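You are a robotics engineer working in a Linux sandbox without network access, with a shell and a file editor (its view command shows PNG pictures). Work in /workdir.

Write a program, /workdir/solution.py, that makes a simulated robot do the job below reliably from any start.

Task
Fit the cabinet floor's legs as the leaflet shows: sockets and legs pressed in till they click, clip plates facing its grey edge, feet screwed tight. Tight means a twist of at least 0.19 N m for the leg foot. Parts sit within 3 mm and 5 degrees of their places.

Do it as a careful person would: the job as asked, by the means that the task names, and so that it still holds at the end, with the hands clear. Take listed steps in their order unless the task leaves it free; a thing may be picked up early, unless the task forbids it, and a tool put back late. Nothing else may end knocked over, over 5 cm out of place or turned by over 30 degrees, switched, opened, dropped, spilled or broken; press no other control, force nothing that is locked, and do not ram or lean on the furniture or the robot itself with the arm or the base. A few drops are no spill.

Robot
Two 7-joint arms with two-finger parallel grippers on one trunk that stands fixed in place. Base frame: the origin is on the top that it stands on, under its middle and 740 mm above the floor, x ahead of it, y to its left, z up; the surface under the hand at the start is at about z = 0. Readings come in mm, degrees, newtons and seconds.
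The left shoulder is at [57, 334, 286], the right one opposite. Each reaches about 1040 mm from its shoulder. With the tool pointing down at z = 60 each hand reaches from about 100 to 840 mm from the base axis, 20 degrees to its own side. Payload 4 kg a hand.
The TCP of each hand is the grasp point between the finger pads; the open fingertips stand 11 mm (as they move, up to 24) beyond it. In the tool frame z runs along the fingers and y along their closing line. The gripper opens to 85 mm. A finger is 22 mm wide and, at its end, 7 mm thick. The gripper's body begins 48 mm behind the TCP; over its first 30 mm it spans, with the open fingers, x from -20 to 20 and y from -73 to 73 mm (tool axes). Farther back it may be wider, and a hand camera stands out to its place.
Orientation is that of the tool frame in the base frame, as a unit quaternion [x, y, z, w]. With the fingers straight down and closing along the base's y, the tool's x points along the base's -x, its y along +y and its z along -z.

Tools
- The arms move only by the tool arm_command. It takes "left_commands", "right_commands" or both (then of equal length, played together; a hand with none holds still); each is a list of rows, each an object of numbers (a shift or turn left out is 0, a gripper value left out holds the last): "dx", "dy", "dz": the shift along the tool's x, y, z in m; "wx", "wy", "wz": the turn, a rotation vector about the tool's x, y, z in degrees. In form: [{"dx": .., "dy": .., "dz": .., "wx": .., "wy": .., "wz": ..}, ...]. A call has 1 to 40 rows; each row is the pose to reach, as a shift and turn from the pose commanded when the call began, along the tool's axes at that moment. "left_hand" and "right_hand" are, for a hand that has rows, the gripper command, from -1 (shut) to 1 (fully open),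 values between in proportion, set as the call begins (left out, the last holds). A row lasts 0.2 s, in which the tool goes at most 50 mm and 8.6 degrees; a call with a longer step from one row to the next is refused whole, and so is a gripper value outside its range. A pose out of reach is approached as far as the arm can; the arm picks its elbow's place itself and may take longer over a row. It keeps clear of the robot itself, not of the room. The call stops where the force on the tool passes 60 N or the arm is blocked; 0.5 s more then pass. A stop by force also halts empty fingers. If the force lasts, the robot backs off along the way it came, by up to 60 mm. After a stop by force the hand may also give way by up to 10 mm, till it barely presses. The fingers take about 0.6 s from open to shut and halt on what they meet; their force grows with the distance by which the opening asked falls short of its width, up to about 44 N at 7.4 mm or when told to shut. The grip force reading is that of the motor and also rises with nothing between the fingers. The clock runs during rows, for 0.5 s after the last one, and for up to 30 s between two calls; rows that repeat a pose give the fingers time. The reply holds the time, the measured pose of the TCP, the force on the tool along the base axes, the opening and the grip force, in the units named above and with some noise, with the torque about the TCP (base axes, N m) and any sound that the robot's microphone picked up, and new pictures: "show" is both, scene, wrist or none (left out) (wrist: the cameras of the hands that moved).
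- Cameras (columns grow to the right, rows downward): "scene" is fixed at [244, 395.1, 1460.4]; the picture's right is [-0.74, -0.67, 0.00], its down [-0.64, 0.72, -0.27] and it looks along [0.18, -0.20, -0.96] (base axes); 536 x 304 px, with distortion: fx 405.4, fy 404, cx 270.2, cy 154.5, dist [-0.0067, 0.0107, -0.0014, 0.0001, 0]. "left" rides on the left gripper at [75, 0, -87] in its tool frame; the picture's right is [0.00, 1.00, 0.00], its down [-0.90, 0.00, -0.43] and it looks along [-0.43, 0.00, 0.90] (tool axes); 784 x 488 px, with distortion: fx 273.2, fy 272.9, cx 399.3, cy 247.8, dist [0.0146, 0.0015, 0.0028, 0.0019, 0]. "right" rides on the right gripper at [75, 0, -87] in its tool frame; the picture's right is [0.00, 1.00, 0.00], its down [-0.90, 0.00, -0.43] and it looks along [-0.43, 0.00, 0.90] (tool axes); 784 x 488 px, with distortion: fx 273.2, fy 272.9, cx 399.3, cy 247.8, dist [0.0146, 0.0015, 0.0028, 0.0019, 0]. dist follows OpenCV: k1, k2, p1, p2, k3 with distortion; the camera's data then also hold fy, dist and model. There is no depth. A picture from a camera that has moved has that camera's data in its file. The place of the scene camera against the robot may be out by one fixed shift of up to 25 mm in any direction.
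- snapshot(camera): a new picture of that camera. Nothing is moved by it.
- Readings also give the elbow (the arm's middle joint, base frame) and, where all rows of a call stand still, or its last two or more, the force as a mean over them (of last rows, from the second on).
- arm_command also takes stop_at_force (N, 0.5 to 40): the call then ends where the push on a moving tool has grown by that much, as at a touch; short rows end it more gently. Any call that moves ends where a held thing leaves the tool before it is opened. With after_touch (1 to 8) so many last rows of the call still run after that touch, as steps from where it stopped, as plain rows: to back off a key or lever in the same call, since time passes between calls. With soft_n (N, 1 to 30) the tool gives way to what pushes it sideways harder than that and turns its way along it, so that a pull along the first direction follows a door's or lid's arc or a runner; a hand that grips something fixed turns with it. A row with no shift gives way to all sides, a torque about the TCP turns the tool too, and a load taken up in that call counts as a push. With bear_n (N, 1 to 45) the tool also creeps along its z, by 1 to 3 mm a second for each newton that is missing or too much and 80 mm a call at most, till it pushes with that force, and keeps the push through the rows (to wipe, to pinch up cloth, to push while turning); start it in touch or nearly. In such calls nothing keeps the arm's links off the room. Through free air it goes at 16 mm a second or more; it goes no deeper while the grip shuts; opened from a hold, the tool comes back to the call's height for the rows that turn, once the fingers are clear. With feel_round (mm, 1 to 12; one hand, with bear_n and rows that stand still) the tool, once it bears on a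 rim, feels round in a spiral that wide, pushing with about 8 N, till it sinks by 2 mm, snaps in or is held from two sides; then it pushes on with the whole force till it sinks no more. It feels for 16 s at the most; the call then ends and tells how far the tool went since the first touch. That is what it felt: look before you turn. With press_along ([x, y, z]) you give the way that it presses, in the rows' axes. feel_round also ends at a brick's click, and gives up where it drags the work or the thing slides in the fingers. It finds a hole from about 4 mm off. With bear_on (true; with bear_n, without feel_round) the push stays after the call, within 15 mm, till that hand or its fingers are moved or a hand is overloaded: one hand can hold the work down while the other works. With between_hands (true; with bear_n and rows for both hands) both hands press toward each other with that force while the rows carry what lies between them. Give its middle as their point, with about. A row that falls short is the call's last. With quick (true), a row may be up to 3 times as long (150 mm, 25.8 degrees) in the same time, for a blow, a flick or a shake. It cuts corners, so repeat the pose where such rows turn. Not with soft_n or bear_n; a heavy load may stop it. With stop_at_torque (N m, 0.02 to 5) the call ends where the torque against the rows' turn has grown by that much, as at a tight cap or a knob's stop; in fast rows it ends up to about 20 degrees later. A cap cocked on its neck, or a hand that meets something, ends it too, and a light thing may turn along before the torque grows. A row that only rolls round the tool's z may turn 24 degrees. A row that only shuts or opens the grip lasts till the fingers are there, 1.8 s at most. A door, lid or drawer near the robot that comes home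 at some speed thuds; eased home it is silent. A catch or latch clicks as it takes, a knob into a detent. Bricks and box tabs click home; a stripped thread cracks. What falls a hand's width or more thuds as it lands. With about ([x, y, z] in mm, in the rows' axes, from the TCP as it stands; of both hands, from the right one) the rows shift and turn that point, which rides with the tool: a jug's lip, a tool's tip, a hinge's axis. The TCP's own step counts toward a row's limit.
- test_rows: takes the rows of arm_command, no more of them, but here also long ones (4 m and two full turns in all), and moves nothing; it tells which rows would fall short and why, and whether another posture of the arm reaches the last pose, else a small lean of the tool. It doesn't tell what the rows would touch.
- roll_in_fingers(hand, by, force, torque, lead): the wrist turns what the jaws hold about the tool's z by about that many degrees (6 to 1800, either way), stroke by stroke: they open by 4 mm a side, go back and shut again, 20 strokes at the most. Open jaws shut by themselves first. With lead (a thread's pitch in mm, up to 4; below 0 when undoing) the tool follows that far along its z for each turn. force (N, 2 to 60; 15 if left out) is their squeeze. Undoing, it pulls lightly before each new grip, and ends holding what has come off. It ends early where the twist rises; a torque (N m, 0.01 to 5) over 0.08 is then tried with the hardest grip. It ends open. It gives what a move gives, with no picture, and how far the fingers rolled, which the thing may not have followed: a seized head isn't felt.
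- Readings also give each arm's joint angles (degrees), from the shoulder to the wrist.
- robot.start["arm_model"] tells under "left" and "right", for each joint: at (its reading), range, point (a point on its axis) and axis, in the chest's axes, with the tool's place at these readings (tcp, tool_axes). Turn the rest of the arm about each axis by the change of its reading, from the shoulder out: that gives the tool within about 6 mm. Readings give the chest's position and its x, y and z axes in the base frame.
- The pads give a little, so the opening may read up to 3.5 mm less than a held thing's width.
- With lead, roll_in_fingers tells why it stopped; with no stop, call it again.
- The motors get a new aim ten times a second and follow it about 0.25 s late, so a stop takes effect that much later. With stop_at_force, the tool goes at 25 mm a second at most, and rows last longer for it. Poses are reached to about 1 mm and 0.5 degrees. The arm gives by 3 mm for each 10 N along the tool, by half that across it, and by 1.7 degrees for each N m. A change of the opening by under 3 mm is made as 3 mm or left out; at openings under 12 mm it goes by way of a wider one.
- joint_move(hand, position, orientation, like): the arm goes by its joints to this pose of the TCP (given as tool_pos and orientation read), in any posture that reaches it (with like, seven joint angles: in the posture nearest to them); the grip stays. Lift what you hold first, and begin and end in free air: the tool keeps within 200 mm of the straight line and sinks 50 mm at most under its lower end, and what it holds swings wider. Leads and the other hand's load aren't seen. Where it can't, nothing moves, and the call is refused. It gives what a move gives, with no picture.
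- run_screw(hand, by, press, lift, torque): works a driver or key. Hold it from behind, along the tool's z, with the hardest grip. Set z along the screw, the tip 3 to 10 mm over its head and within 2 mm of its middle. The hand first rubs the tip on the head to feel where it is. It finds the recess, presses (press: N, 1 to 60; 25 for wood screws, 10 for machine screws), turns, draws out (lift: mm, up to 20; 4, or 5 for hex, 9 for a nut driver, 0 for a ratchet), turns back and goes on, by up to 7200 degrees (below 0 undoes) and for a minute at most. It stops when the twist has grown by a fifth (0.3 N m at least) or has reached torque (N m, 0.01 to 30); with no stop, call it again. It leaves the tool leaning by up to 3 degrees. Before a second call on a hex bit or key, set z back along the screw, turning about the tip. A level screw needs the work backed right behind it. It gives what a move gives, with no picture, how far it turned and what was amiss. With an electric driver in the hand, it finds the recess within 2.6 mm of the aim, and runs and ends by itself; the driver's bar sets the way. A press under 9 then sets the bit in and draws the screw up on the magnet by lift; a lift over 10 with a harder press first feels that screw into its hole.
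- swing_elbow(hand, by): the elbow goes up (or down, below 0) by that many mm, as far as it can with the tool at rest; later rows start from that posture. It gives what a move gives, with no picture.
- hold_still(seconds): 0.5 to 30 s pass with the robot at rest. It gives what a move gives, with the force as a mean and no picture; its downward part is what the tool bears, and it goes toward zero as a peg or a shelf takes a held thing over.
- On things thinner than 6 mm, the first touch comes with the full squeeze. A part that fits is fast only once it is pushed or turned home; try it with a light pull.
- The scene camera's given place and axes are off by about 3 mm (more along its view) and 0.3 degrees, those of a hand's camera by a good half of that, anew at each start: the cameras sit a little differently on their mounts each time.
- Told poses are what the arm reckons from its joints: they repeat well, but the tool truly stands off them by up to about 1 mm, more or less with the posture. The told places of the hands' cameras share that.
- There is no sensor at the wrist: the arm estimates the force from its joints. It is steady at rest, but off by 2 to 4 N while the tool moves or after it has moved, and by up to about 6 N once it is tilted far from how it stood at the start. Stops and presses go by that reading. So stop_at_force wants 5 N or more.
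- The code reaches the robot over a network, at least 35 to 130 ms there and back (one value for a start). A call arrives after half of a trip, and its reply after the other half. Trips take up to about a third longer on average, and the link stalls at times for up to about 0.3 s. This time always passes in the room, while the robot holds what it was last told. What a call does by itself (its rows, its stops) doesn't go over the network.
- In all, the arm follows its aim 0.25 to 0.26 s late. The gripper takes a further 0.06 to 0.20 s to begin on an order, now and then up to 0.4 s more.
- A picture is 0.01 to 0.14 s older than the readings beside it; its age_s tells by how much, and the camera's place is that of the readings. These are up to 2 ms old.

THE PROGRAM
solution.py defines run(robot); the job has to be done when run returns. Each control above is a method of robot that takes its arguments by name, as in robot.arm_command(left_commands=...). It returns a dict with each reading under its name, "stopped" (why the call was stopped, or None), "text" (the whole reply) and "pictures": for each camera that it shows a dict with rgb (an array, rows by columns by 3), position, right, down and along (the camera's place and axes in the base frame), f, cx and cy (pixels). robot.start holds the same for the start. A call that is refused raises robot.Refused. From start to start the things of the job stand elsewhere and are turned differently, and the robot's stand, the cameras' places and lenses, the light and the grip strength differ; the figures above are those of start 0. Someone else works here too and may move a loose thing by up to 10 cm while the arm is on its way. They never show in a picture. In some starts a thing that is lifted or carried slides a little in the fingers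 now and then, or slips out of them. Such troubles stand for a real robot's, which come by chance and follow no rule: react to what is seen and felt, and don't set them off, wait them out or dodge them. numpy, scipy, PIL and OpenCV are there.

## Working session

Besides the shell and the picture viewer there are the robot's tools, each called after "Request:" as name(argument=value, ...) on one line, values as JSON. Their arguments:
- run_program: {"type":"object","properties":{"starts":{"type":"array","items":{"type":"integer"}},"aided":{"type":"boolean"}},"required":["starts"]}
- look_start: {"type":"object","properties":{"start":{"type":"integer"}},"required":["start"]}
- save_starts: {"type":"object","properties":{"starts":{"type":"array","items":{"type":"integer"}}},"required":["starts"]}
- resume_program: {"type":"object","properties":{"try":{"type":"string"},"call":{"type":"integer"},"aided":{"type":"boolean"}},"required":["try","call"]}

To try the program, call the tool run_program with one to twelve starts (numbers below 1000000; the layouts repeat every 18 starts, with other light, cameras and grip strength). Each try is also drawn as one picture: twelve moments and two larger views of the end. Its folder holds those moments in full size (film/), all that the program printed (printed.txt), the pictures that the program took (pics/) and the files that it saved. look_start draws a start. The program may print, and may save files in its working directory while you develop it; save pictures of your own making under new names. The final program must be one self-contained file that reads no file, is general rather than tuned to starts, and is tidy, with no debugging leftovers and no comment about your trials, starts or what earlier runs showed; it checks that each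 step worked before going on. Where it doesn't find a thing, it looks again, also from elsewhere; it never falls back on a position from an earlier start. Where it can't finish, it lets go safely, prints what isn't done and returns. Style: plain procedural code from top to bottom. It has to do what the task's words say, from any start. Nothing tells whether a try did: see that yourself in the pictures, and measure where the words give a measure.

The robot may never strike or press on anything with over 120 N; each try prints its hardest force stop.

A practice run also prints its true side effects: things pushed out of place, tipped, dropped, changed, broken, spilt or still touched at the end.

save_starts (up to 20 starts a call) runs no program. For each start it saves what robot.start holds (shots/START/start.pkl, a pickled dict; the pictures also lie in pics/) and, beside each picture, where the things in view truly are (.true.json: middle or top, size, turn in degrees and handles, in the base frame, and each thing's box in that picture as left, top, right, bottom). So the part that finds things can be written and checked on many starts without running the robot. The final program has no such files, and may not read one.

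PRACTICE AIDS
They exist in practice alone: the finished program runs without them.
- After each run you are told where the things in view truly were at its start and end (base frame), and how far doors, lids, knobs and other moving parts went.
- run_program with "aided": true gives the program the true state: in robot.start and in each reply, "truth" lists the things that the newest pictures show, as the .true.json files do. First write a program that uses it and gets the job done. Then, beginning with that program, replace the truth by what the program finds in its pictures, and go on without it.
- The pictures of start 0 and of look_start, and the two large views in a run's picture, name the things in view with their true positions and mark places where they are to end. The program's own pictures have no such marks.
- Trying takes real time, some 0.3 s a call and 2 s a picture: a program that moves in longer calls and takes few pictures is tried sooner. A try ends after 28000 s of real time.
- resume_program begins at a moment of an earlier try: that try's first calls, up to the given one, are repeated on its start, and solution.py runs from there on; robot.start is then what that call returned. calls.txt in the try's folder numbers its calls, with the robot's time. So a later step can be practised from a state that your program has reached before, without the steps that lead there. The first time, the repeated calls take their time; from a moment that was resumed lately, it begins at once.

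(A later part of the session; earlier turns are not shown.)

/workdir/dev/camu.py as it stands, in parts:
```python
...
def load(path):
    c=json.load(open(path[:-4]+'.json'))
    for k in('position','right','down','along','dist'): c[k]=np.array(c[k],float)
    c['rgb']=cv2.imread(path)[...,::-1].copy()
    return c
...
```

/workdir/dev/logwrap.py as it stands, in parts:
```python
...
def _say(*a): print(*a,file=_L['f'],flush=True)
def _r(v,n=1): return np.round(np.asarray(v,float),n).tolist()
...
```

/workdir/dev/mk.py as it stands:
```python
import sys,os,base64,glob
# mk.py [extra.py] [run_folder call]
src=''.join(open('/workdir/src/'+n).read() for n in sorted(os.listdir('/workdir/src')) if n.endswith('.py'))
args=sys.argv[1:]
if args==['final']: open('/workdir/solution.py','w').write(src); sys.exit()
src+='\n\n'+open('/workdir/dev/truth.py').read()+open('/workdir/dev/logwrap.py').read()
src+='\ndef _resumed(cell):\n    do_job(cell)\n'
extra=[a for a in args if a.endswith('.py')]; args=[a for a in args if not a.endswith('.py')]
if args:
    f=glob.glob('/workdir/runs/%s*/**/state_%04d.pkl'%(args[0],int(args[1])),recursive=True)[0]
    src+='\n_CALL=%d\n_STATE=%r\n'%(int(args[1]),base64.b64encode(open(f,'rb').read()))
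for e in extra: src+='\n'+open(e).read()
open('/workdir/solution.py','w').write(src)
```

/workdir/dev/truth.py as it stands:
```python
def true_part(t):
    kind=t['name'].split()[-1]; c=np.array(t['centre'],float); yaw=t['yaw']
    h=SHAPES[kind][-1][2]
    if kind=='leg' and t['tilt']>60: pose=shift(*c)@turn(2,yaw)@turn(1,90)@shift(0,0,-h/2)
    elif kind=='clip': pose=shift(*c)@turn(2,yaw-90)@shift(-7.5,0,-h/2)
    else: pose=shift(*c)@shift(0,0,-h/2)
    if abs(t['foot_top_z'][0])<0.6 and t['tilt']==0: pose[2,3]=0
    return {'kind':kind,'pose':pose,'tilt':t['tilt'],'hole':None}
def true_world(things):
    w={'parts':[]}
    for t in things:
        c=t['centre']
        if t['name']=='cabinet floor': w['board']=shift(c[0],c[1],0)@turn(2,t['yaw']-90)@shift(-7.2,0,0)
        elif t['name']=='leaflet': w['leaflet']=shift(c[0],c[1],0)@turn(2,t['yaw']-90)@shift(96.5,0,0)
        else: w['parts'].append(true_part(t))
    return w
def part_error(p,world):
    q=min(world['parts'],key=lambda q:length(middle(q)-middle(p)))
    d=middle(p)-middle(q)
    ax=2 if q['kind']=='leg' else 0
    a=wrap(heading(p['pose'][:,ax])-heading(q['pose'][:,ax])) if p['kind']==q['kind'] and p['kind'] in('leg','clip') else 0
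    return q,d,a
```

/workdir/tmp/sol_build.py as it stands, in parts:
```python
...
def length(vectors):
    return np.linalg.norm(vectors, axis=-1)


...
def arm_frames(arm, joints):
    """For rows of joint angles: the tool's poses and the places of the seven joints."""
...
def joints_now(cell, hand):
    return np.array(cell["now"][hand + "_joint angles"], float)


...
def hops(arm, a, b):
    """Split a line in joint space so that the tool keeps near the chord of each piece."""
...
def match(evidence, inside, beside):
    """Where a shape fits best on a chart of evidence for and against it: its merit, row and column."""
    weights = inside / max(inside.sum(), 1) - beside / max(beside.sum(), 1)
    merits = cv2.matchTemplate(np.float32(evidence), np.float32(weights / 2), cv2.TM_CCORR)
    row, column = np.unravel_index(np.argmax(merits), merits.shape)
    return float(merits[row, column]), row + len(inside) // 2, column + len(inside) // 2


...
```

```bash
cd /workdir && cut -c1-250 runs/025_start33/log.txt | head -150
```

```text
## NO PLAN leg [2] ['leg[521.9, -92.0, 16.0] tilt90>112 m1.34']
## shove leg[521.9, -92.0, 16.0] tilt90>112 m1.34
254 t524 arm_c r right_ha=-1.0 n=1 to=[0, 0, 0, 0, 0, 0] -> [251.0, 235.1, 182.0] F [2.1, -0.3, -0.3] Tz -0.04 gap 0.0 q [69, 45, -4, 62, 3, 73, 91]  
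255 t530 joint r  -> [546.7, -147.3, 94.6] F [0.0, 4.8, -0.2] Tz -0.01 gap 0.0 q [-4, 43, 0, 117, -92, 46, 67]  
256 t531 joint r  -> [567.4, -163.5, 94.9] F [1.6, 4.3, -0.1] Tz 0.2 gap 0.0 q [-6, 44, 0, 118, -97, 45, 65]  
257 t534 arm_c r stop_at_=10 n=15 to=[-0.4, 53.6, 45.3, -0.0, -0.0, 0.0] -> [567.5, -163.2, 24.5] F [1.4, 2.9, 1.2] Tz 0.27 gap 0.0 q [-5, 54, 1, 117, -106, 47, 78]  
258 t539 arm_c r stop_at_=12 n=22 to=[-104.3, -18.0, 21.4, 0.0, -0.0, -0.0] -> [491.1, -87.1, 25.3] F [3.1, 1.4, -0.1] Tz 0.34 gap 0.0 q [7, 53, 0, 131, -129, 52, 94]  
259 t540 arm_c r n=3 to=[-0.2, -53.7, -45.5, -0.1, -0.3, -0.2] -> [490.9, -87.5, 95.1] F [2.4, 3.6, -1.2] Tz 0.07 gap 0.0 q [4, 41, -3, 132, -122, 44, 83]  
## -> shove FAILED
260 t545 joint r  -> [327.3, -47.3, 258.6] F [3.1, 3.2, -0.3] Tz 0.34 gap 0.0 q [9, 8, -4, 128, -62, 52, 46]  
261 t549 joint r  -> [281.8, -246.7, 321.1] F [0.0, 1.9, -1.1] Tz 0.03 gap 0.0 q [18, -25, 0, 125, -2, 60, 8]  
262 snap right
   # board [317.1, 100.3] 179.50 share 0.73 True
   #   seen foot[257.8, -348.5, 20.3] m1.44
   #   seen foot[266.4, -157.3, 20.3] m1.80
   #   seen foot[362.9, -157.8, 20.3] m1.88
   #   seen leg[464.0, -55.1, 16.0] tilt90>93 m1.55
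## pick_up left leg[464.0, -55.1, 16.0] tilt90>93 m1.55 lean 45 width 32
263 t561 joint r  -> [239.2, -541.9, 395.5] F [2.6, 1.5, -0.6] Tz -0.05 gap 0.0 q [-49, -5, 1, 95, 0, 90, 8]  
264 t565 joint l  -> [483.4, 607.7, 325.5] F [1.0, -0.9, -1.1] Tz 0.44 gap 48.4 q [-20, 8, -2, 109, 42, 39, 69] OFFPOSTURE[-16.0, 8.0, 3.0, 109.0, 41.0, 39.0, 70.0] 
265 t567 joint l  -> [611.5, 424.7, 276.2] F [-0.7, -1.2, -1.3] Tz 0.32 gap 48.4 q [-3, 14, 0, 116, 63, 14, 96] OFFPOSTURE[-1.0, 14.0, 3.0, 116.0, 61.0, 13.0, 97.0] 
266 t569 joint l  -> [562.4, 156.5, 193.8] F [0.2, -0.8, -0.5] Tz 0.08 gap 48.4 q [14, 20, 2, 122, 84, -12, 123]  
267 t571 joint l  -> [461.1, -12.2, 106.6] F [0.1, 0.7, -2.7] Tz 0.11 gap 48.4 q [16, 40, -3, 114, 98, -40, 142]  
268 t572 arm_c l left_han=0.13 n=1 to=[0, 0, 0, 0, 0, 0] -> [461.5, -11.8, 106.8] F [0.1, 0.8, -2.7] Tz 0.1 gap 48.4 q [16, 40, -3, 114, 98, -40, 142]  
269 snap left
   #   seen leg[461.3, -56.3, 16.0] tilt90>93 m1.48
   # again leg[461.3, -56.3, 16.0] tilt90>93 m1.48 share 0.78
## -> pick_up FAILED
## pick_up left leg[461.3, -56.3, 16.0] tilt90>93 m1.48 lean 90 width 32
270 t578 joint l  -> [440.8, -121.0, 178.5] F [-0.9, 1.0, -1.7] Tz 0.12 gap 48.4 q [55, 38, 24, 81, 143, -59, 71]  
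271 t579 joint l  -> [462.0, -58.8, 118.6] F [0.3, -1.4, -2.9] Tz 0.06 gap 48.4 q [60, 46, 30, 78, 156, -62, 61]  
272 t580 arm_c l left_han=0.13 n=1 to=[0, 0, 0, 0, 0, 0] -> [461.8, -58.9, 118.2] F [0.5, -0.5, -2.8] Tz 0.08 gap 48.4 q [60, 46, 30, 78, 156, -62, 61]  
273 snap left
   #   seen leg[461.7, -55.1, 16.0] tilt90>93 m1.52
   #   seen foot[265.7, -158.8, 20.3] m1.44
   # again leg[461.7, -55.1, 16.0] tilt90>93 m1.52 share 0.79
274 t581 arm_c l n=1 to=[0.5, 0.1, 15.2, -0.0, 0.0, -0.7] -> [462.2, -58.7, 103.1] F [0.2, -0.9, -3.5] Tz 0.14 gap 48.4 q [60, 47, 30, 79, 155, -60, 61]  
275 t585 arm_c l stop_at_=10 n=14 to=[0.0, 0.0, 70.0, 0.0, 0.0, 0.0] -> [462.1, -58.1, 32.8] F [0.2, -0.8, -2.0] Tz 0.07 gap 48.4 q [59, 53, 28, 82, 152, -52, 63]  
276 snap left
   # refit pick_up leg[461.5, -55.8, 15.3] tilt90>93 m1.52 moved [-0.1, -0.7, -0.7] turned [-0.0, -0.0, -0.1] share 0.78
277 t586 arm_c l left_han=-1.0 n=1 to=[0, 0, 0, 0, 0, 0] -> [462.1, -58.3, 33.2] F [0.3, -0.8, -1.7] Tz 0.06 gap 31.1 q [59, 53, 28, 82, 152, -52, 63]  
278 t587 arm_c l n=3 to=[-0.0, 0.0, -75.0, 0.0, 0.0, 0.0] -> [461.6, -58.9, 108.3] F [-0.1, -0.8, -3.6] Tz 0.14 gap 31.1 q [60, 47, 30, 79, 155, -61, 61]  
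## -> pick_up OK
## put_down left leg [2]
279 t591 joint l  -> [476.3, -109.3, 217.6] F [-0.2, -0.8, -3.2] Tz 0.14 gap 31.1 q [48, 28, 20, 104, 107, -36, 57]  
   REFUSED joint_move left {} [35.73918888024396, 10.266853103495208, 9.910883320577893, 130.14968108943103, 57.65934399155242, -12.19126703827824, 54.157188510638065] it found no way there; nothing moved
## -> put_down FAILED
## put_down left leg [2]
   REFUSED joint_move left {} [55.31927234975106, 17.944141537280114, 11.780315039151937, 115.49089965982242, 56.12215560169746, -13.162682767670715, 37.29463142687852] it found no way there; nothing moved
## -> put_down FAILED
## put_down left leg [2]
   REFUSED joint_move left {} [42.91325310673401, 20.79339722742213, 19.50300536241974, 100.17151640135167, 53.23789108698791, -13.680205899456883, -27.651823105526358] it found no way there; nothing moved
## -> put_down FAILED
## put_down left leg [2]
   REFUSED joint_move left {} [46.50722751122984, 14.49498298216134, 7.738829671415854, 112.22116805535596, 50.81950632756408, -8.138579961717788, -10.664567297351077] it found no way there; nothing moved
## -> put_down FAILED
## put_down left leg [2]
   REFUSED joint_move left {} [35.33180077891427, 27.029504647094164, -2.5685231091088223, 124.30571684230691, 50.93530546058543, -12.589321704818124, 12.5577049662838] it found no way there; nothing moved
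## -> put_down FAILED
## put_down left leg ()
   REFUSED joint_move left {} [44.83007541618761, 27.337399969375184, -0.9430379554646731, 118.93622843788877, 42.64277319033304, -11.883246177183768, -7.6506934236178274] it found no way there; nothing moved
## -> put_down FAILED
## put_down left leg ()
   REFUSED joint_move left {} [46.22208213657503, 31.182367251760155, 11.18163893533401, 109.7426006941508, 61.62718324185863, -18.124375262276196, 10.669273275174248] it found no way there; nothing moved
## -> put_down FAILED
## put_down left leg ()
   REFUSED joint_move left {} [43.77727607819691, 28.29160853904056, 3.041429581302338, 101.54017433793425, 39.14819912150838, -2.3438855819410858, 89.13131335812791] it found no way there; nothing moved
## -> put_down FAILED
280 t596 joint l  -> [627.4, 180.8, 641.7] F [0.3, -2.7, -1.4] Tz 0.43 gap 31.1 q [27, -4, 22, 104, 65, -21, 59]  
   REFUSED joint_move left {} [-12.27821769172195, -4.374694577402179, 9.99558187772434, 99.62291688500699, 32.594705623771674, 34.49173299529674, 58.16377248897574] it found no way there; nothing moved
real time 66
```

```bash
cd /workdir && cat > tmp/j5.py <<'E'
import re,glob,numpy as np,pickle
np.set_printoptions(suppress=True,linewidth=220,precision=0)
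rows=[]
for f in sorted(glob.glob('runs/02[0-9]*/log.txt')):
    q={}; gap={}; held=False
    for l in open(f):
        if l.startswith('## put_down'): held=True
        if l.startswith('## -> put_down OK') or l.startswith('## pick_up') or l.startswith('## press') or l.startswith('## screw'): held=False
        m=re.match(r'\s+REFUSED joint_move (\w+) \{\} (\[.*?\]) (.*)',l)
        if m:
            h=m.group(1)[0]; rows.append((f.split('/')[1],h,held,False,q.get(h),np.array(eval(m.group(2))),m.group(3))); continue
        m=re.match(r'(\d+) t(\d+) (\w+) ([lr]) .* gap ([-0-9.]+) q (\[.*?\])',l)
        if m:
            h=m.group(4); new=np.array(eval(m.group(6)),float)
            if m.group(3)=='joint' and h in q: rows.append((f.split('/')[1],h,held,True,q[h],new,m.group(1)))
            q[h]=new
pickle.dump(rows,open('tmp/hops.pkl','wb'))
print(len(rows),sum(r[2] for r in rows))
for r in rows:
    if not r[3]: print(r[0],r[1],r[2],r[4],r[5],r[6])
print()
def wr(a,b):
    j=np.linspace(a,b,40); return np.hypot(np.abs(j[:,4])-90,j[:,5]).min()
ok=[r for r in rows if r[3] and r[2]]
for r in sorted(ok,key=lambda r:wr(r[4],r[5]))[:40]: print(r[0],r[1],r[4],r[5],round(wr(r[4],r[5])),r[6])
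E
python3 tmp/j5.py
```

```text
1868 453
020_start1 r True [ 18.  34.  -3. 112. 126. -57. 140.] [40. 24. -1. 98. 73.  3. 53.] it found no way there; nothing moved
020_start1 r True [ 35.  31.  -3.  96.  94. -16.  80.] [52. 28. -2. 79. 61. 24. 21.] it found no way there; nothing moved
020_start1 r True [ 35.  31.  -3.  96.  94. -16.  80.] [ 32.  28. -11.  92.  69.  -2.  32.] it found no way there; nothing moved
020_start1 r True [ 35.  31.  -3.  96.  94. -16.  80.] [60. 21. -1. 62. 49. 33. 97.] it found no way there; nothing moved
020_start1 r True [ 35.  31.  -3.  96.  94. -16.  80.] [ 41.   6.  -7.  68.  55.  37. 111.] it found no way there; nothing moved
020_start1 r True [ 35.  31.  -3.  96.  94. -16.  80.] [49. 17. -2. 99. 52. 21. 88.] it found no way there; nothing moved
020_start1 r True [37. 31. -4. 87. 92. -9. 54.] [ 51.  29.  -2.  72.  47.  44. -14.] it found no way there; nothing moved
020_start1 r True [37. 31. -4. 87. 92. -9. 54.] [ 55.  31.  -2.  68.  46.  45. -14.] it found no way there; nothing moved
020_start1 r True [37. 31. -4. 87. 92. -9. 54.] [ 57.  29.  -2.  73.  48.  38. -12.] it found no way there; nothing moved
020_start1 r True [37. 31. -4. 87. 92. -9. 54.] [50. 22. -2. 83. 44. 36.  4.] it found no way there; nothing moved
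020_start1 r True [37. 31. -4. 87. 92. -9. 54.] [53. 20. -2. 85. 49. 41. -4.] it found no way there; nothing moved
020_start1 r True [37. 31. -4. 87. 92. -9. 54.] [48. 23. -2. 81. 43. 40. 88.] it found no way there; nothing moved
020_start1 r True [37. 31. -4. 87. 92. -9. 54.] [51. 24. -2. 80. 46. 43. -4.] it found no way there; nothing moved
020_start1 r True [37. 31. -4. 87. 92. -9. 54.] [56. 31. -2. 68. 47. 43. -7.] it found no way there; nothing moved
020_start1 r True [37. 31. -4. 87. 92. -9. 54.] [50. 21. -2. 83. 46. 41. -0.] it found no way there; nothing moved
020_start1 r True [37. 31. -4. 87. 92. -9. 54.] [52. 31. -2. 69. 45. 42. -2.] it found no way there; nothing moved
020_start1 r True [37. 31. -4. 87. 92. -9. 54.] [50. 19. -2. 86. 45. 38. -9.] it found no way there; nothing moved
020_start1 r True [37. 31. -4. 87. 92. -9. 54.] [51. 28. -2. 73. 46. 43. -9.] it found no way there; nothing moved
020_start1 r True [37. 31. -4. 87. 92. -9. 54.] [49. 27. -2. 75. 46. 43. 91.] it found no way there; nothing moved
020_start1 r True [37. 31. -4. 87. 92. -9. 54.] [53. 24. -2. 79. 47. 40. -1.] it found no way there; nothing moved
020_start1 r True [37. 31. -4. 87. 92. -9. 54.] [51. 25. -2. 78. 46. 42. -1.] it found no way there; nothing moved
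020_start1 r True [37. 31. -4. 87. 92. -9. 54.] [ 54.  22.  -2.  82.  49.  42. -11.] it found no way there; nothing moved
020_start1 r True [37. 31. -4. 87. 92. -9. 54.] [ 51.  29.  -2.  71.  44.  43. -13.] it found no way there; nothing moved
020_start1 r True [37. 31. -4. 87. 92. -9. 54.] [53. 28. -2. 73. 45. 41.  4.] it found no way there; nothing moved
020_start1 r True [37. 31. -4. 87. 92. -9. 54.] [58. 29. -2. 73. 51. 41. -4.] it found no way there; nothing moved
020_start1 r True [37. 31. -4. 87. 92. -9. 54.] [52. 31. -2. 68. 47. 45. -8.] it found no way there; nothing moved
020_start1 r True [37. 31. -4. 87. 92. -9. 54.] [51. 30. -2. 70. 46. 46. 82.] it found no way there; nothing moved
020_start1 r True [37. 31. -4. 87. 92. -9. 54.] [51. 29. -2. 73. 49. 43. -3.] it found no way there; nothing moved
020_start1 r True [37. 31. -4. 87. 92. -9. 54.] [53. 30. -2. 70. 47. 44.  1.] it found no way there; nothing moved
020_start1 r True [37. 31. -4. 87. 92. -9. 54.] [ 52.  26.  -2.  76.  46.  43. -15.] it found no way there; nothing moved
020_start1 r True [37. 31. -4. 87. 92. -9. 54.] [ 61.  26.  -2.  80.  55.  43. -23.] it found no way there; nothing moved
020_start1 r True [37. 31. -4. 87. 92. -9. 54.] [48. 29. -2. 74. 41. 35.  7.] it found no way there; nothing moved
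020_start1 r True [37. 31. -4. 87. 92. -9. 54.] [55. 33. -2. 65. 50. 44. -9.] it found no way there; nothing moved
020_start1 r True [37. 31. -4. 87. 92. -9. 54.] [55. 20. -2. 85. 49. 35. 76.] it found no way there; nothing moved
020_start1 r True [37. 31. -4. 87. 92. -9. 54.] [35.  6. -3. 71. 94.  4. 31.] it found no way there; nothing moved
020_start1 r True [37. 31. -4. 87. 92. -9. 54.] [ 12.   4. -10. 105.  41.  10.  45.] it found no way there; nothing moved
020_start1 r True [37. 31. -4. 87. 92. -9. 54.] [50. 30. -2. 65. 55. 26. 81.] it found no way there; nothing moved
020_start1 r True [37. 31. -4. 87. 92. -9. 54.] [35.  4.  2. 93. 51. 23. 59.] it found no way there; nothing moved
023_start5 r True [ 22.  18.   9. 140.  83.  20.  33.] [ 35.  29.   5. 121.  90.  -5. -15.] it found no way there; nothing moved
023_start5 r True [ 22.  18.   9. 140.  83.  20.  33.] [ 35.  27.   6. 125.  86.  -3.  -2.] it found no way there; nothing moved
023_start5 r True [ 22.  18.   9. 140.  83.  20.  33.] [ 17.  27.   5. 124. 106. -20.  -1.] it found no way there; nothing moved
023_start5 r True [ 43.  27. -23. 126. -89. -18.  78.] [ 39.  46. -11.  94. -74.  31.  12.] it found no way there; nothing moved
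023_start5 r True [ 43.  27. -23. 126. -89. -18.  78.] [ 39.  46. -11.  94. -74.  31.  12.] it found no way there; nothing moved
023_start5 r True [ 43.  27. -23. 126. -89. -18.  78.] [ 39.  46. -11.  94. -74.  31.  12.] it found no way there; nothing moved
023_start5 r True [ 43.  27. -23. 126. -89. -18.  78.] [ 45.  31.   0. 110. -52.  33. 103.] it found no way there; nothing moved
025_start33 l True [ 48.  28.  20. 104. 107. -36.  57.] [ 36.  10.  10. 130.  58. -12.  54.] it found no way there; nothing moved
025_start33 l True [ 48.  28.  20. 104. 107. -36.  57.] [ 55.  18.  12. 115.  56. -13.  37.] it found no way there; nothing moved
025_start33 l True [ 48.  28.  20. 104. 107. -36.  57.] [ 43.  21.  20. 100.  53. -14. -28.] it found no way there; nothing moved
025_start33 l True [ 48.  28.  20. 104. 107. -36.  57.] [ 47.  14.   8. 112.  51.  -8. -11.] it found no way there; nothing moved
025_start33 l True [ 48.  28.  20. 104. 107. -36.  57.] [ 35.  27.  -3. 124.  51. -13.  13.] it found no way there; nothing moved
025_start33 l True [ 48.  28.  20. 104. 107. -36.  57.] [ 45.  27.  -1. 119.  43. -12.  -8.] it found no way there; nothing moved
025_start33 l True [ 48.  28.  20. 104. 107. -36.  57.] [ 46.  31.  11. 110.  62. -18.  11.] it found no way there; nothing moved
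025_start33 l True [ 48.  28.  20. 104. 107. -36.  57.] [ 44.  28.   3. 102.  39.  -2.  89.] it found no way there; nothing moved
025_start33 l True [ 27.  -4.  22. 104.  65. -21.  59.] [-12.  -4.  10. 100.  33.  34.  58.] it found no way there; nothing moved

020_start1 r [ 35.  31.  -3.  96.  94. -16.  80.] [37. 31. -4. 87. 92. -9. 54.] 9 172
020_start1 r [37. 31. -4. 87. 92. -9. 54.] [ 13.  11.   1. 111.  77. -26.  49.] 9 173
023_start5 r [ 43.  27. -23. 126. -89. -18.  78.] [ 41.  29.   1. 116. -55.  34. 110.] 11 277
020_start1 r [ 18.  34.  -3. 112. 126. -57. 140.] [ 35.  31.  -3.  96.  94. -16.  80.] 16 171
020_start1 r [ 49.  26.   2. 121.  64.  15.  12.] [ 64.  27.   4. 106.  74.  -9.  -1.] 18 234
020_start1 r [ 64.  27.   4. 106.  74.  -9.  -1.] [ 52.  44.   2. 110.  55. -44. -25.] 18 235
023_start5 r [ 30.  34.   3. 136.  72.  45.  14.] [ 22.  18.   9. 140.  83.  20.  33.] 21 151
023_start5 r [ 22.  18.   9. 140.  83.  20.  33.] [ 31.  22.   4. 116.  16.  37.   3.] 21 152
020_start1 r [ 13.  11.   1. 111.  77. -26.  49.] [-12.  12.  -2. 121.  51.  24.  55.] 24 174
023_start10 r [ 41.  44.   2.  94. -65.  -6. -23.] [ 45.  49.  -1.  89. -75. -26. -75.] 25 280
023_start10 r [ 33.  40.  -2.  99. -56.  10.  32.] [ 41.  44.   2.  94. -65.  -6. -23.] 26 279
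024_start29 l [ 25.  81.  37.  29. -88.  26.  59.] [ 12.  48.  -4.  76. -47.  75. 131.] 26 103
024_start22 l [ 62.  28.   3. 103. -97. -31. -11.] [ 62.  46. -22.  93. -55. -14.  -8.] 26 286
024_start22 l [ 44.  26.  -7.  99. -61.  -6.  11.] [ 48.  34.  -9.  88. -78. -29.  20.] 27 259
025_start33 l [ 48.  28.  20. 104. 107. -36.  57.] [ 27.  -4.  22. 104.  65. -21.  59.] 28 280
024_start33 l [  62.   51.   -1.   86.   79.   27. -107.] [ 63.  48.  -6.  84.  58.  46. -35.] 29 167
024_start22 l [ 23.  27.   1. 111. -22.  37. -12.] [ 44.  26.  -7.  99. -61.  -6.  11.] 30 258
024_start22 l [ 48.  34.  -9.  88. -78. -29.  20.] [ 47.  32.  -9. 106. -95. -30.   0.] 30 260
020_start1 r [ 34.  24.   0. 135.  48.  40.  31.] [ 49.  26.   2. 121.  64.  15.  12.] 30 233
023_start10 r [ 45.  49.  -1.  89. -75. -26. -75.] [  52.   54.    0.   84.  -85.  -43. -130.] 30 281
024_start22 l [ 47.  32.  -9. 106. -95. -30.   0.] [  59.   39.   -5.  112. -123.  -52.    4.] 30 261
024_start20 l [ 18.  78.  33.  36. -96.  31.  75.] [-16.  52.   8.  73. -50.  82. 146.] 32 126
024_start22 l [  68.   47.   -5.  117. -151.  -76.    6.] [ 62.  28.   3. 103. -97. -31. -11.] 32 285
023_start10 l [  23.   80.  -15.   29. -104.  -31.  107.] [  53.   57.    1.   68. -110.  -72.   47.] 34 127
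023_start10 r [ 27.  35.  -1. 103. -48.  29.  88.] [ 33.  40.  -2.  99. -56.  10.  32.] 35 278
021_start0 l [ 13.  46.   0.  90. -62.  46.  26.] [ 16.  46.  -2.  87. -69.  29. 100.] 36 257
024_start24 r [  60.   19.   -3.  115. -136.  -18.  -28.] [  42.   30.    0.  123. -120.   26.  -33.] 37 155
024_start22 l [ 62.  46. -22.  93. -55. -14.  -8.] [ 40.  26.  -2. 108. -37.  61. -27.] 37 287
024_start18 r [ 26.  80.  -7.  27.  67.  30. -72.] [  72.   68.   -5.   41.   61.   87. -118.] 38 97
020_start1 r [ 15.  39.  -3. 119.  91. -38. -32.] [ 17.  37.  -3. 115. 109. -48.  54.] 38 168
021_start0 r [ 27.  80.  -6.  28.  66.  30. -72.] [  74.   64.    3.   58.   68.  105. -120.] 38 91
024_start20 r [ 25.  22.  -2. 117. -36.  44. -14.] [ 40.  16. -12. 107. -52.  -8.   4.] 39 218
024_start20 r [ 40.  16. -12. 107. -52.  -8.   4.] [ 37.  48.  -1. 100. -14. -28.  10.] 39 219
024_start33 l [  96.   44.    1.  104.   82.   38. -132.] [ 76.  28.   1. 110.  47.  55. -46.] 39 234
025_start33 l [ 60.  47.  30.  79. 155. -61.  61.] [ 48.  28.  20. 104. 107. -36.  57.] 40 279
024_start18 l [  5.  44.  -1.  95. -62.  48.  33.] [  2.  43.  -2.  94. -69.  38. 112.] 43 268
023_start5 r [ 56.  30.  25. 119. -66.  44. 123.] [  52.   36.   11.  119. -108.   43.   57.] 43 291
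020_start1 r [-12.  12.  -2. 121.  51.  24.  55.] [-22.  13.   0. 126.  39.  48.  58.] 46 175
023_start5 r [  52.   36.   11.  119. -108.   43.   57.] [  50.   42.    0.  120. -147.   44.  -12.] 47 292
024_start22 r [ 35.  21.   6.  98. -50.  69. -76.] [ 42.  43.   0.  92. -67.  43. -66.] 49 199
```

```bash
cd /workdir && cat > tmp/j6.py <<'E'
exec(open('/workdir/dev/lib.py').read())
from scipy.spatial.transform import Slerp
np.set_printoptions(suppress=True,linewidth=220,precision=0)
rows=pickle.load(open('tmp/hops.pkl','rb')); arms={}
def arm_of(run,h):
    if run not in arms: arms[run]=pickle.load(open(sorted(glob.glob('runs/%s/s*_*.pkl'%run))[0],'rb'))['arms']
    return arms[run]['left' if h=='l' else 'right']
def feats(run,h,a,b):
    arm=arm_of(run,h); T,pl=arm_frames(arm,np.linspace(a,b,21))
    g=T[:,2,:3]  # up in tool frame
    ang=lambda u,v: np.degrees(np.arccos(np.clip((u*v).sum(-1),-1,1)))
    tilt=ang(g,np.array([0,0,-1.]))
    R=Rotation.from_matrix(T[:,:3,:3]); sl=Slerp([0,1],R[[0,-1]])(np.linspace(0,1,21))
    dev=np.degrees((R*sl.inv()).magnitude()).max()
    tips=T[:,:3,3]
    return dict(t0=tilt[0],t1=tilt[-1],tmax=tilt.max(),g01=ang(g[0],g[-1]),gmax=ang(g,g[0]).max(),gmin=np.minimum(ang(g,g[0]),ang(g,g[-1])).max(),dev=dev,turn=np.degrees((R[0].inv()*R[-1]).magnitude()),dist=length(tips[-1]-tips[0]),z0=tips[0,2],z1=tips[-1,2],dip=min(tips[0,2],tips[-1,2])-tips[:,2].min(),bulge=length(tips-np.linspace(tips[0],tips[-1],21)).max())
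if __name__=='__main__':
  F=[(r,feats(r[0],r[1],r[4],r[5])) for r in rows if r[2] and r[4] is not None]
  keys=list(F[0][1]); print(keys)
  seen=0
  for r,f in F:
    if not r[3]:
        seen+=1
        if 8<seen<33: continue
        print(r[0],r[4],r[5],np.array(list(f.values())))
  for k in keys:
    v=np.array([f[k] for r,f in F if r[3]]); w=np.array([f[k] for r,f in F if not r[3]]); print(k,'ok',np.percentile(v,[0,5,50,90,95,99,100]),'refused',np.percentile(w,[0,5,50,95,100]))
E
python3 tmp/j6.py
```

```text
['t0', 't1', 'tmax', 'g01', 'gmax', 'gmin', 'dev', 'turn', 'dist', 'z0', 'z1', 'dip', 'bulge']
020_start1 [ 18.  34.  -3. 112. 126. -57. 140.] [40. 24. -1. 98. 73.  3. 53.] [ 45.  56.  56.  43.  43.  21.  15. 122. 326. 156. 327.   0.  65.]
020_start1 [ 35.  31.  -3.  96.  94. -16.  80.] [52. 28. -2. 79. 61. 24. 21.] [ 54.  62.  63.  59.  59.  31.   4.  88. 155. 276. 421.   0.  34.]
020_start1 [ 35.  31.  -3.  96.  94. -16.  80.] [ 32.  28. -11.  92.  69.  -2.  32.] [ 54.  61.  61.  55.  55.  27.   1.  73.  88. 276. 351.   0.   9.]
020_start1 [ 35.  31.  -3.  96.  94. -16.  80.] [60. 21. -1. 62. 49. 33. 97.] [ 54.  75.  76.  23.  23.  15.  10.  37. 368. 276. 635.   0.  69.]
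020_start1 [ 35.  31.  -3.  96.  94. -16.  80.] [ 41.   6.  -7.  68.  55.  37. 111.] [ 54.  83.  83.  29.  29.  16.  10.  48. 495. 276. 751.   0.  85.]
020_start1 [ 35.  31.  -3.  96.  94. -16.  80.] [49. 17. -2. 99. 52. 21. 88.] [ 54.  52.  58.   9.   9.   6.   5.  36. 112. 276. 363.   0.  36.]
020_start1 [37. 31. -4. 87. 92. -9. 54.] [ 51.  29.  -2.  72.  47.  44. -14.] [ 63.  52.  66.  74.  74.  40.   2. 115.  81. 357. 407.   0.  57.]
020_start1 [37. 31. -4. 87. 92. -9. 54.] [ 55.  31.  -2.  68.  46.  45. -14.] [ 63.  52.  66.  75.  75.  40.   3. 113.  58. 357. 408.   0.  61.]
020_start1 [37. 31. -4. 87. 92. -9. 54.] [55. 33. -2. 65. 50. 44. -9.] [ 63.  56.  67.  71.  71.  37.   3. 105.  63. 357. 419.   0.  56.]
020_start1 [37. 31. -4. 87. 92. -9. 54.] [55. 20. -2. 85. 49. 35. 76.] [ 63.  54.  65.   8.   8.   4.   6.  28. 107. 357. 417.   0.  43.]
020_start1 [37. 31. -4. 87. 92. -9. 54.] [35.  6. -3. 71. 94.  4. 31.] [ 63. 104. 104.  44.  44.  21.   2.  48. 522. 357. 854.   0.  47.]
020_start1 [37. 31. -4. 87. 92. -9. 54.] [ 12.   4. -10. 105.  41.  10.  45.] [ 63.  63.  66.  45.  45.  23.   2.  74. 347. 357. 461.   0.  47.]
020_start1 [37. 31. -4. 87. 92. -9. 54.] [50. 30. -2. 65. 55. 26. 81.] [ 63.  71.  72.   8.  10.   4.   6.  23. 173. 357. 526.   0.  35.]
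020_start1 [37. 31. -4. 87. 92. -9. 54.] [35.  4.  2. 93. 51. 23. 59.] [ 63.  69.  71.  23.  23.  13.   4.  53. 338. 357. 553.   0.  48.]
023_start5 [ 22.  18.   9. 140.  83.  20.  33.] [ 35.  29.   5. 121.  90.  -5. -15.] [ 30.  31.  31.  42.  42.  22.   5.  44. 314. 126. 117.   2.  27.]
023_start5 [ 22.  18.   9. 140.  83.  20.  33.] [ 35.  27.   6. 125.  86.  -3.  -2.] [ 30.  29.  30.  36.  36.  18.   3.  36. 279. 126. 114.   1.  21.]
023_start5 [ 22.  18.   9. 140.  83.  20.  33.] [ 17.  27.   5. 124. 106. -20.  -1.] [ 30.  29.  30.  40.  40.  20.   5.  41. 235. 126. 118.   4.  28.]
023_start5 [ 43.  27. -23. 126. -89. -18.  78.] [ 39.  46. -11.  94. -74.  31.  12.] [ 29.  49.  49.  62.  62.  31.   7.  72. 204. 122. 142.   1.  29.]
023_start5 [ 43.  27. -23. 126. -89. -18.  78.] [ 39.  46. -11.  94. -74.  31.  12.] [ 29.  49.  49.  62.  62.  31.   7.  72. 204. 122. 142.   1.  29.]
023_start5 [ 43.  27. -23. 126. -89. -18.  78.] [ 39.  46. -11.  94. -74.  31.  12.] [ 29.  49.  49.  62.  62.  31.   7.  72. 204. 122. 142.   1.  29.]
023_start5 [ 43.  27. -23. 126. -89. -18.  78.] [ 45.  31.   0. 110. -52.  33. 103.] [ 29.  30.  33.   1.   4.   3.   4.  59.  57. 122. 131.   0.  43.]
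025_start33 [ 48.  28.  20. 104. 107. -36.  57.] [ 36.  10.  10. 130.  58. -12.  54.] [ 42.  47.  50.  26.  26.  14.   3.  65. 174. 225. 246.   0.  37.]
025_start33 [ 48.  28.  20. 104. 107. -36.  57.] [ 55.  18.  12. 115.  56. -13.  37.] [ 42.  54.  55.  39.  39.  20.   4.  65.  76. 225. 290.   0.  30.]
025_start33 [ 48.  28.  20. 104. 107. -36.  57.] [ 43.  21.  20. 100.  53. -14. -28.] [ 42.  68.  68.  88.  88.  47.   9. 139. 269. 225. 404.   0.  35.]
025_start33 [ 48.  28.  20. 104. 107. -36.  57.] [ 47.  14.   8. 112.  51.  -8. -11.] [ 42.  59.  59.  75.  75.  41.   5. 121. 126. 225. 344.   0.  39.]
025_start33 [ 48.  28.  20. 104. 107. -36.  57.] [ 35.  27.  -3. 124.  51. -13.  13.] [ 42.  38.  47.  56.  56.  32.   4. 106. 120. 225. 142.   0.  34.]
025_start33 [ 48.  28.  20. 104. 107. -36.  57.] [ 45.  27.  -1. 119.  43. -12.  -8.] [ 42.  43.  50.  70.  70.  41.   4. 126.  74. 225. 173.   0.  40.]
025_start33 [ 48.  28.  20. 104. 107. -36.  57.] [ 46.  31.  11. 110.  62. -18.  11.] [ 42.  48.  49.  52.  52.  27.   1.  90.  52. 225. 198.   0.  21.]
025_start33 [ 48.  28.  20. 104. 107. -36.  57.] [ 44.  28.   3. 102.  39.  -2.  89.] [ 42.  52.  56.  13.  14.  10.   8.  40.  98. 225. 264.   0.  50.]
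025_start33 [ 27.  -4.  22. 104.  65. -21.  59.] [-12.  -4.  10. 100.  33.  34.  58.] [ 89.  56.  89.  40.  40.  20.   4.  83. 469. 647. 504.   0.  85.]
t0 ok [ 0.  0. 27. 49. 60. 65. 90.] refused [29. 29. 63. 63. 89.]
t1 ok [ 0.  0. 27. 59. 60. 66. 90.] refused [ 29.  30.  52.  72. 104.]
tmax ok [ 0.  1. 30. 60. 61. 83. 90.] refused [ 30.  32.  65.  78. 104.]
g01 ok [ 0.  1. 16. 59. 62. 77. 87.] refused [ 1.  9. 62. 75. 88.]
gmax ok [ 0.  1. 17. 59. 62. 77. 87.] refused [ 4. 10. 62. 75. 88.]
gmin ok [ 0.  0.  9. 31. 32. 40. 43.] refused [ 3.  5. 32. 41. 47.]
dev ok [ 0.  0.  2.  5.  8. 12. 18.] refused [ 1.  1.  3. 10. 15.]
turn ok [  0.   5.  47.  94. 103. 115. 136.] refused [ 23.  34.  97. 122. 139.]
dist ok [  4.  33. 173. 358. 429. 532. 608.] refused [ 52.  61. 106. 404. 522.]
z0 ok [ 95. 100. 121. 240. 288. 391. 496.] refused [122. 122. 357. 357. 647.]
z1 ok [ 98. 109. 150. 249. 303. 396. 647.] refused [114. 127. 406. 582. 854.]
dip ok [ 0.  0.  0.  2.  6. 12. 20.] refused [0. 0. 0. 1. 4.]
bulge ok [ 0.  1. 11. 46. 57. 81. 90.] refused [ 9. 25. 49. 66. 85.]
```

```bash
cd /workdir && cat > tmp/j7.py <<'E'
__name__='x'
exec(open('/workdir/tmp/j6.py').read())
def jac(arm,q):
    T,_=arm_frames(arm,np.vstack([q,q+0.01*np.eye(7)]))
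    J=np.zeros((6,7))
    J[:3]=((T[1:,:3,3]-T[0,:3,3])/0.01).T*57.3/1000
    J[3:]=(Rotation.from_matrix(T[1:,:3,:3]@T[0,:3,:3].T).as_rotvec(degrees=True)/0.01).T
    return T[0],J
def track(arm,a,b,n=25,pull=0.3):
    T,_=arm_frames(arm,np.array([a,b])); sl=Slerp([0,1],Rotation.from_matrix(T[:,:3,:3])); q=a.copy(); worst=0; smin=9; step=0
    for s in np.linspace(0,1,n+1)[1:]:
        q0=q.copy()
        for it in range(4):
            P,J=jac(arm,q); e=np.r_[(T[0,:3,3]+s*(T[1,:3,3]-T[0,:3,3])-P[:3,3])/1000*57.3,Rotation.from_matrix(sl(s).as_matrix()@P[:3,:3].T).as_rotvec(degrees=True)]
            Ji=J.T@np.linalg.inv(J@J.T+1e-4*np.eye(6)); q=q+Ji@e+pull*(np.eye(7)-Ji@J)@(a+s*(b-a)-q)
        smin=min(smin,np.linalg.svd(J)[1][-1]); step=max(step,np.abs(q-q0).max()); worst=max(worst,np.abs(q-a-s*(b-a)).max())
    return np.abs(q-b).max(),worst,step,1000*smin
def smin_line(arm,a,b): return 1000*min(np.linalg.svd(jac(arm,q)[1])[1][-1] for q in np.linspace(a,b,15))
def wr(a,b):
    j=np.linspace(a,b,40); return np.hypot(np.abs(j[:,4])-90,j[:,5]).min()
print('unloaded near sing',sorted(round(wr(r[4],r[5])) for r in rows if not r[2] and r[4] is not None)[:60])
seen=0
for r in rows:
    if r[2] and r[4] is not None and (not r[3] or wr(r[4],r[5])<45 or r[4][5]*r[5][5]<0):
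        seen+=not r[3]
        if not r[3] and 8<seen<33: continue
        arm=arm_of(r[0],r[1])
        print('ok ' if r[3] else 'REF',r[4],r[5],np.array(track(arm,r[4],r[5])),np.array(track(arm,r[4],r[5],pull=0)),round(smin_line(arm,r[4],r[5])))
E
python3 tmp/j7.py
```

```text
unloaded near sing [2, 4, 4, 6, 9, 9, 10, 10, 11, 11, 11, 12, 12, 13, 13, 14, 14, 16, 19, 19, 20, 20, 20, 21, 24, 26, 26, 26, 27, 27, 27, 27, 28, 29, 29, 29, 30, 30, 32, 32, 33, 33, 36, 36, 40, 41, 41, 41, 41, 42, 43, 45, 46, 46, 46, 47, 47, 47, 48, 49]
ok  [ 15.  39.  -3. 119.  91. -38. -32.] [ 17.  37.  -3. 115. 109. -48.  54.] [  0.   5.   4. 111.] [  6.   6.   4. 111.] 110
REF [ 18.  34.  -3. 112. 126. -57. 140.] [40. 24. -1. 98. 73.  3. 53.] [ 2. 24. 12. 30.] [38. 38.  5. 67.] 19
ok  [ 18.  34.  -3. 112. 126. -57. 140.] [ 35.  31.  -3.  96.  94. -16.  80.] [ 0.  9.  6. 54.] [ 2. 10.  6. 57.] 54
REF [ 35.  31.  -3.  96.  94. -16.  80.] [52. 28. -2. 79. 61. 24. 21.] [ 0. 21.  6. 36.] [39. 39.  4. 40.] 13
REF [ 35.  31.  -3.  96.  94. -16.  80.] [ 32.  28. -11.  92.  69.  -2.  32.] [ 0.  5.  3. 32.] [ 8.  8.  2. 37.] 26
REF [ 35.  31.  -3.  96.  94. -16.  80.] [60. 21. -1. 62. 49. 33. 97.] [113. 113.   6.  45.] [124. 124.   6.  43.] 14
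REF [ 35.  31.  -3.  96.  94. -16.  80.] [ 41.   6.  -7.  68.  55.  37. 111.] [124. 124.  11.  40.] [129. 129.   8.  39.] 10
REF [ 35.  31.  -3.  96.  94. -16.  80.] [49. 17. -2. 99. 52. 21. 88.] [81. 81.  5. 31.] [93. 93.  5. 29.] 18
ok  [ 35.  31.  -3.  96.  94. -16.  80.] [37. 31. -4. 87. 92. -9. 54.] [ 0.  2.  2. 31.] [ 2.  2.  2. 33.] 31
REF [37. 31. -4. 87. 92. -9. 54.] [ 51.  29.  -2.  72.  47.  44. -14.] [ 0. 38. 12. 27.] [53. 53. 12. 25.] 8
REF [37. 31. -4. 87. 92. -9. 54.] [ 55.  31.  -2.  68.  46.  45. -14.] [ 0. 33. 10. 25.] [47. 47. 11. 24.] 8
REF [37. 31. -4. 87. 92. -9. 54.] [55. 33. -2. 65. 50. 44. -9.] [ 0. 32.  9. 25.] [46. 46. 11. 23.] 7
REF [37. 31. -4. 87. 92. -9. 54.] [55. 20. -2. 85. 49. 35. 76.] [101. 101.   5.  30.] [112. 112.   5.  29.] 10
REF [37. 31. -4. 87. 92. -9. 54.] [35.  6. -3. 71. 94.  4. 31.] [11. 36. 21.  7.] [61. 61.  5. 18.] 3
REF [37. 31. -4. 87. 92. -9. 54.] [ 12.   4. -10. 105.  41.  10.  45.] [ 0. 33. 11. 21.] [33. 33. 10. 27.] 19
REF [37. 31. -4. 87. 92. -9. 54.] [50. 30. -2. 65. 55. 26. 81.] [102. 102.   4.  30.] [109. 109.   4.  29.] 10
REF [37. 31. -4. 87. 92. -9. 54.] [35.  4.  2. 93. 51. 23. 59.] [ 0. 13.  5. 20.] [10. 14.  5. 24.] 11
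ok  [37. 31. -4. 87. 92. -9. 54.] [ 13.  11.   1. 111.  77. -26.  49.] [ 0. 16.  5. 30.] [ 2. 17.  5. 29.] 31
ok  [ 13.  11.   1. 111.  77. -26.  49.] [-12.  12.  -2. 121.  51.  24.  55.] [ 91. 100.  30.  16.] [152. 152.  20.  17.] 19
ok  [ 34.  24.   0. 135.  48.  40.  31.] [ 49.  26.   2. 121.  64.  15.  12.] [ 0.  8.  2. 61.] [ 0.  8.  2. 61.] 61
ok  [ 49.  26.   2. 121.  64.  15.  12.] [ 64.  27.   4. 106.  74.  -9.  -1.] [ 0. 13.  3. 24.] [15. 15.  1. 41.] 28
ok  [ 64.  27.   4. 106.  74.  -9.  -1.] [ 52.  44.   2. 110.  55. -44. -25.] [ 0.  2.  1. 39.] [ 7.  7.  1. 39.] 36
ok  [ 27.  80.  -6.  28.  66.  30. -72.] [  74.   64.    3.   58.   68.  105. -120.] [ 0. 26. 10. 63.] [12. 25. 10. 63.] 52
ok  [ 13.  46.   0.  90. -62.  46.  26.] [ 16.  46.  -2.  87. -69.  29. 100.] [  0.   6.   4. 109.] [ 15.  15.   3. 111.] 109
ok  [  23.   80.  -15.   29. -104.  -31.  107.] [  53.   57.    1.   68. -110.  -72.   47.] [ 0. 18.  7. 60.] [ 3. 18.  7. 60.] 53
ok  [ 27.  35.  -1. 103. -48.  29.  88.] [ 33.  40.  -2.  99. -56.  10.  32.] [ 0.  5.  3. 79.] [15. 15.  3. 67.] 80
ok  [ 33.  40.  -2.  99. -56.  10.  32.] [ 41.  44.   2.  94. -65.  -6. -23.] [ 0. 11.  3. 50.] [26. 26.  2. 42.] 50
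ok  [ 41.  44.   2.  94. -65.  -6. -23.] [ 45.  49.  -1.  89. -75. -26. -75.] [ 0.  8.  3. 53.] [17. 17.  2. 52.] 50
ok  [ 45.  49.  -1.  89. -75. -26. -75.] [  52.   54.    0.   84.  -85.  -43. -130.] [ 0.  5.  3. 87.] [ 7.  7.  3. 88.] 85
ok  [ 30.  34.   3. 136.  72.  45.  14.] [ 22.  18.   9. 140.  83.  20.  33.] [ 0.  2.  1. 47.] [ 7.  7.  1. 52.] 47
REF [ 22.  18.   9. 140.  83.  20.  33.] [ 35.  29.   5. 121.  90.  -5. -15.] [ 8. 26. 11.  7.] [47. 47.  4. 48.] 3
REF [ 22.  18.   9. 140.  83.  20.  33.] [ 35.  27.   6. 125.  86.  -3.  -2.] [ 2. 20.  9.  9.] [31. 31.  3. 46.] 6
REF [ 22.  18.   9. 140.  83.  20.  33.] [ 17.  27.   5. 124. 106. -20.  -1.] [56. 56.  4. 46.] [76. 76.  3. 45.] 5
ok  [ 22.  18.   9. 140.  83.  20.  33.] [ 31.  22.   4. 116.  16.  37.   3.] [ 0. 11.  6. 53.] [ 3. 12.  6. 52.] 47
REF [ 43.  27. -23. 126. -89. -18.  78.] [ 39.  46. -11.  94. -74.  31.  12.] [66. 66.  5. 47.] [88. 88.  6. 47.] 10
REF [ 43.  27. -23. 126. -89. -18.  78.] [ 39.  46. -11.  94. -74.  31.  12.] [66. 66.  5. 47.] [88. 88.  6. 47.] 10
REF [ 43.  27. -23. 126. -89. -18.  78.] [ 39.  46. -11.  94. -74.  31.  12.] [66. 66.  5. 47.] [88. 88.  6. 47.] 10
REF [ 43.  27. -23. 126. -89. -18.  78.] [ 45.  31.   0. 110. -52.  33. 103.] [82. 82.  8. 10.] [83. 83.  7. 20.] 19
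ok  [ 43.  27. -23. 126. -89. -18.  78.] [ 41.  29.   1. 116. -55.  34. 110.] [ 0.  4.  2. 17.] [4. 9. 7. 8.] 17
ok  [ 56.  30.  25. 119. -66.  44. 123.] [  52.   36.   11.  119. -108.   43.   57.] [  0.   6.   3. 124.] [  8.   8.   3. 135.] 123
ok  [ 26.  80.  -7.  27.  67.  30. -72.] [  72.   68.   -5.   41.   61.   87. -118.] [ 0. 25.  8. 60.] [ 6. 25.  8. 60.] 50
ok  [  5.  44.  -1.  95. -62.  48.  33.] [  2.  43.  -2.  94. -69.  38. 112.] [  0.   4.   4. 132.] [ 15.  15.   3. 127.] 132
ok  [ 18.  78.  33.  36. -96.  31.  75.] [-16.  52.   8.  73. -50.  82. 146.] [ 0. 17.  9. 70.] [25. 25.  9. 70.] 59
ok  [ 25.  22.  -2. 117. -36.  44. -14.] [ 40.  16. -12. 107. -52.  -8.   4.] [ 0. 15.  5. 35.] [26. 26.  2. 51.] 42
ok  [ 40.  16. -12. 107. -52.  -8.   4.] [ 37.  48.  -1. 100. -14. -28.  10.] [ 0.  7.  3. 52.] [10. 10.  3. 51.] 45
ok  [ 23.  27.   1. 111. -22.  37. -12.] [ 44.  26.  -7.  99. -61.  -6.  11.] [ 1. 12.  4. 43.] [36. 36.  2. 86.] 45
ok  [ 44.  26.  -7.  99. -61.  -6.  11.] [ 48.  34.  -9.  88. -78. -29.  20.] [ 0.  3.  1. 44.] [14. 14.  1. 44.] 45
ok  [ 48.  34.  -9.  88. -78. -29.  20.] [ 47.  32.  -9. 106. -95. -30.   0.] [ 0.  2.  1. 94.] [ 3.  3.  1. 94.] 93
ok  [ 47.  32.  -9. 106. -95. -30.   0.] [  59.   39.   -5.  112. -123.  -52.    4.] [  0.   2.   2. 100.] [  6.   6.   1. 100.] 96
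ok  [  68.   47.   -5.  117. -151.  -76.    6.] [ 62.  28.   3. 103. -97. -31. -11.] [  0.  12.   5. 100.] [ 1. 13.  5. 99.] 100
ok  [ 62.  28.   3. 103. -97. -31. -11.] [ 62.  46. -22.  93. -55. -14.  -8.] [ 0. 11.  3. 78.] [14. 18.  3. 76.] 70
ok  [ 62.  46. -22.  93. -55. -14.  -8.] [ 40.  26.  -2. 108. -37.  61. -27.] [ 0.  8.  4. 64.] [13. 16.  4. 53.] 75
ok  [  60.   19.   -3.  115. -136.  -18.  -28.] [  42.   30.    0.  123. -120.   26.  -33.] [ 0.  7.  2. 48.] [16. 16.  2. 59.] 52
ok  [ 25.  81.  37.  29. -88.  26.  59.] [ 12.  48.  -4.  76. -47.  75. 131.] [ 0. 30. 15. 55.] [27. 30. 15. 56.] 44
ok  [  62.   51.   -1.   86.   79.   27. -107.] [ 63.  48.  -6.  84.  58.  46. -35.] [ 0.  5.  4. 98.] [11. 11.  4. 98.] 95
ok  [  96.   44.    1.  104.   82.   38. -132.] [ 76.  28.   1. 110.  47.  55. -46.] [  0.   7.   4. 123.] [ 12.  12.   4. 123.] 122
ok  [ 60.  47.  30.  79. 155. -61.  61.] [ 48.  28.  20. 104. 107. -36.  57.] [  0.   4.   3. 119.] [  0.   5.   3. 120.] 119
REF [ 48.  28.  20. 104. 107. -36.  57.] [ 36.  10.  10. 130.  58. -12.  54.] [ 0.  4.  2. 40.] [14. 14.  2. 47.] 40
REF [ 48.  28.  20. 104. 107. -36.  57.] [ 55.  18.  12. 115.  56. -13.  37.] [ 0.  6.  3. 55.] [ 6.  6.  3. 57.] 55
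REF [ 48.  28.  20. 104. 107. -36.  57.] [ 43.  21.  20. 100.  53. -14. -28.] [ 0. 18.  6. 62.] [11. 16.  4. 63.] 62
REF [ 48.  28.  20. 104. 107. -36.  57.] [ 47.  14.   8. 112.  51.  -8. -11.] [ 0.  9.  3. 43.] [ 4. 10.  4. 43.] 43
REF [ 48.  28.  20. 104. 107. -36.  57.] [ 35.  27.  -3. 124.  51. -13.  13.] [ 0.  3.  3. 58.] [16. 16.  3. 65.] 63
REF [ 48.  28.  20. 104. 107. -36.  57.] [ 45.  27.  -1. 119.  43. -12.  -8.] [ 0.  5.  3. 63.] [13. 13.  3. 69.] 70
REF [ 48.  28.  20. 104. 107. -36.  57.] [ 46.  31.  11. 110.  62. -18.  11.] [ 0.  2.  2. 71.] [ 3.  3.  2. 73.] 71
REF [ 48.  28.  20. 104. 107. -36.  57.] [ 44.  28.   3. 102.  39.  -2.  89.] [ 1. 29. 17. 24.] [42. 42.  1. 36.] 59
ok  [ 48.  28.  20. 104. 107. -36.  57.] [ 27.  -4.  22. 104.  65. -21.  59.] [ 0. 10.  2. 67.] [ 6. 10.  2. 65.] 67
REF [ 27.  -4.  22. 104.  65. -21.  59.] [-12.  -4.  10. 100.  33.  34.  58.] [ 0. 15.  4. 36.] [10. 18.  5. 40.] 12
```

```bash
cd /workdir && cat > dev/x_refuse.py <<'E'

def _resumed(cell):
    hand='left'; arm=cell['arms'][hand]; robot=cell['robot'].r
    def jm(q,like=True):
        pose=arm_frames(arm,q)[0][0]
        kw=dict(like=list(map(float,q))) if like else {}
        try:
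            r=robot.joint_move(hand=hand,position=pose[:3,3].tolist(),orientation=Rotation.from_matrix(pose[:3,:3]).as_quat().tolist(),**kw)
            cell['now'].update(r); return np.round(r[hand+'_joint angles']).astype(int).tolist(),r['time'],r[hand+'_finger_gap']
        except robot.Refused as e: return 'REFUSED '+str(e)
    a=joints_now(cell,hand); _say('start',a)
    goals=[[46.2,31.2,11.2,109.7,61.6,-18.1,10.7],[55.3,17.9,11.8,115.5,56.1,-13.2,37.3],[43.8,28.3,3,101.5,39.1,-2.3,89.1]]
    for b in np.array(goals):
        for s in (1,1,0.9,0.75,0.5,0.25):
            r=jm(a+s*(b-a)); _say(s,_r(a+s*(b-a),0),r)
            if not isinstance(r,str):
                if s<1: _say('   rest of the way',jm(b))
                _say('   back',jm(a)); 
                if np.abs(joints_now(cell,hand)-a).max()>5: _say('   back2',jm((a+b)/2),jm(a))
                break
        r=jm(b,False); _say('no like',r)
        if not isinstance(r,str): _say('   back',jm(a))
    for j in range(7):
        for d in (-25,25):
            b=a.copy(); b[j]+=d*(0.4 if j in(0,1,3) else 1); r=jm(b); _say('joint',j+1,d,r)
            if not isinstance(r,str): _say('   back',jm(a))
E
ls runs/025_start33/state*; python3 - <<'E'
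import pickle,shutil
c=pickle.load(open('/workdir/runs/025_start33/state_0279.pkl','rb')); print(c['held']['left'] is not None)
E
python3 dev/mk.py dev/x_refuse.py 025_start33 279
```

```text
runs/025_start33/state_0253.pkl
runs/025_start33/state_0259.pkl
runs/025_start33/state_0269.pkl
runs/025_start33/state_0278.pkl
runs/025_start33/state_0279.pkl
True
```

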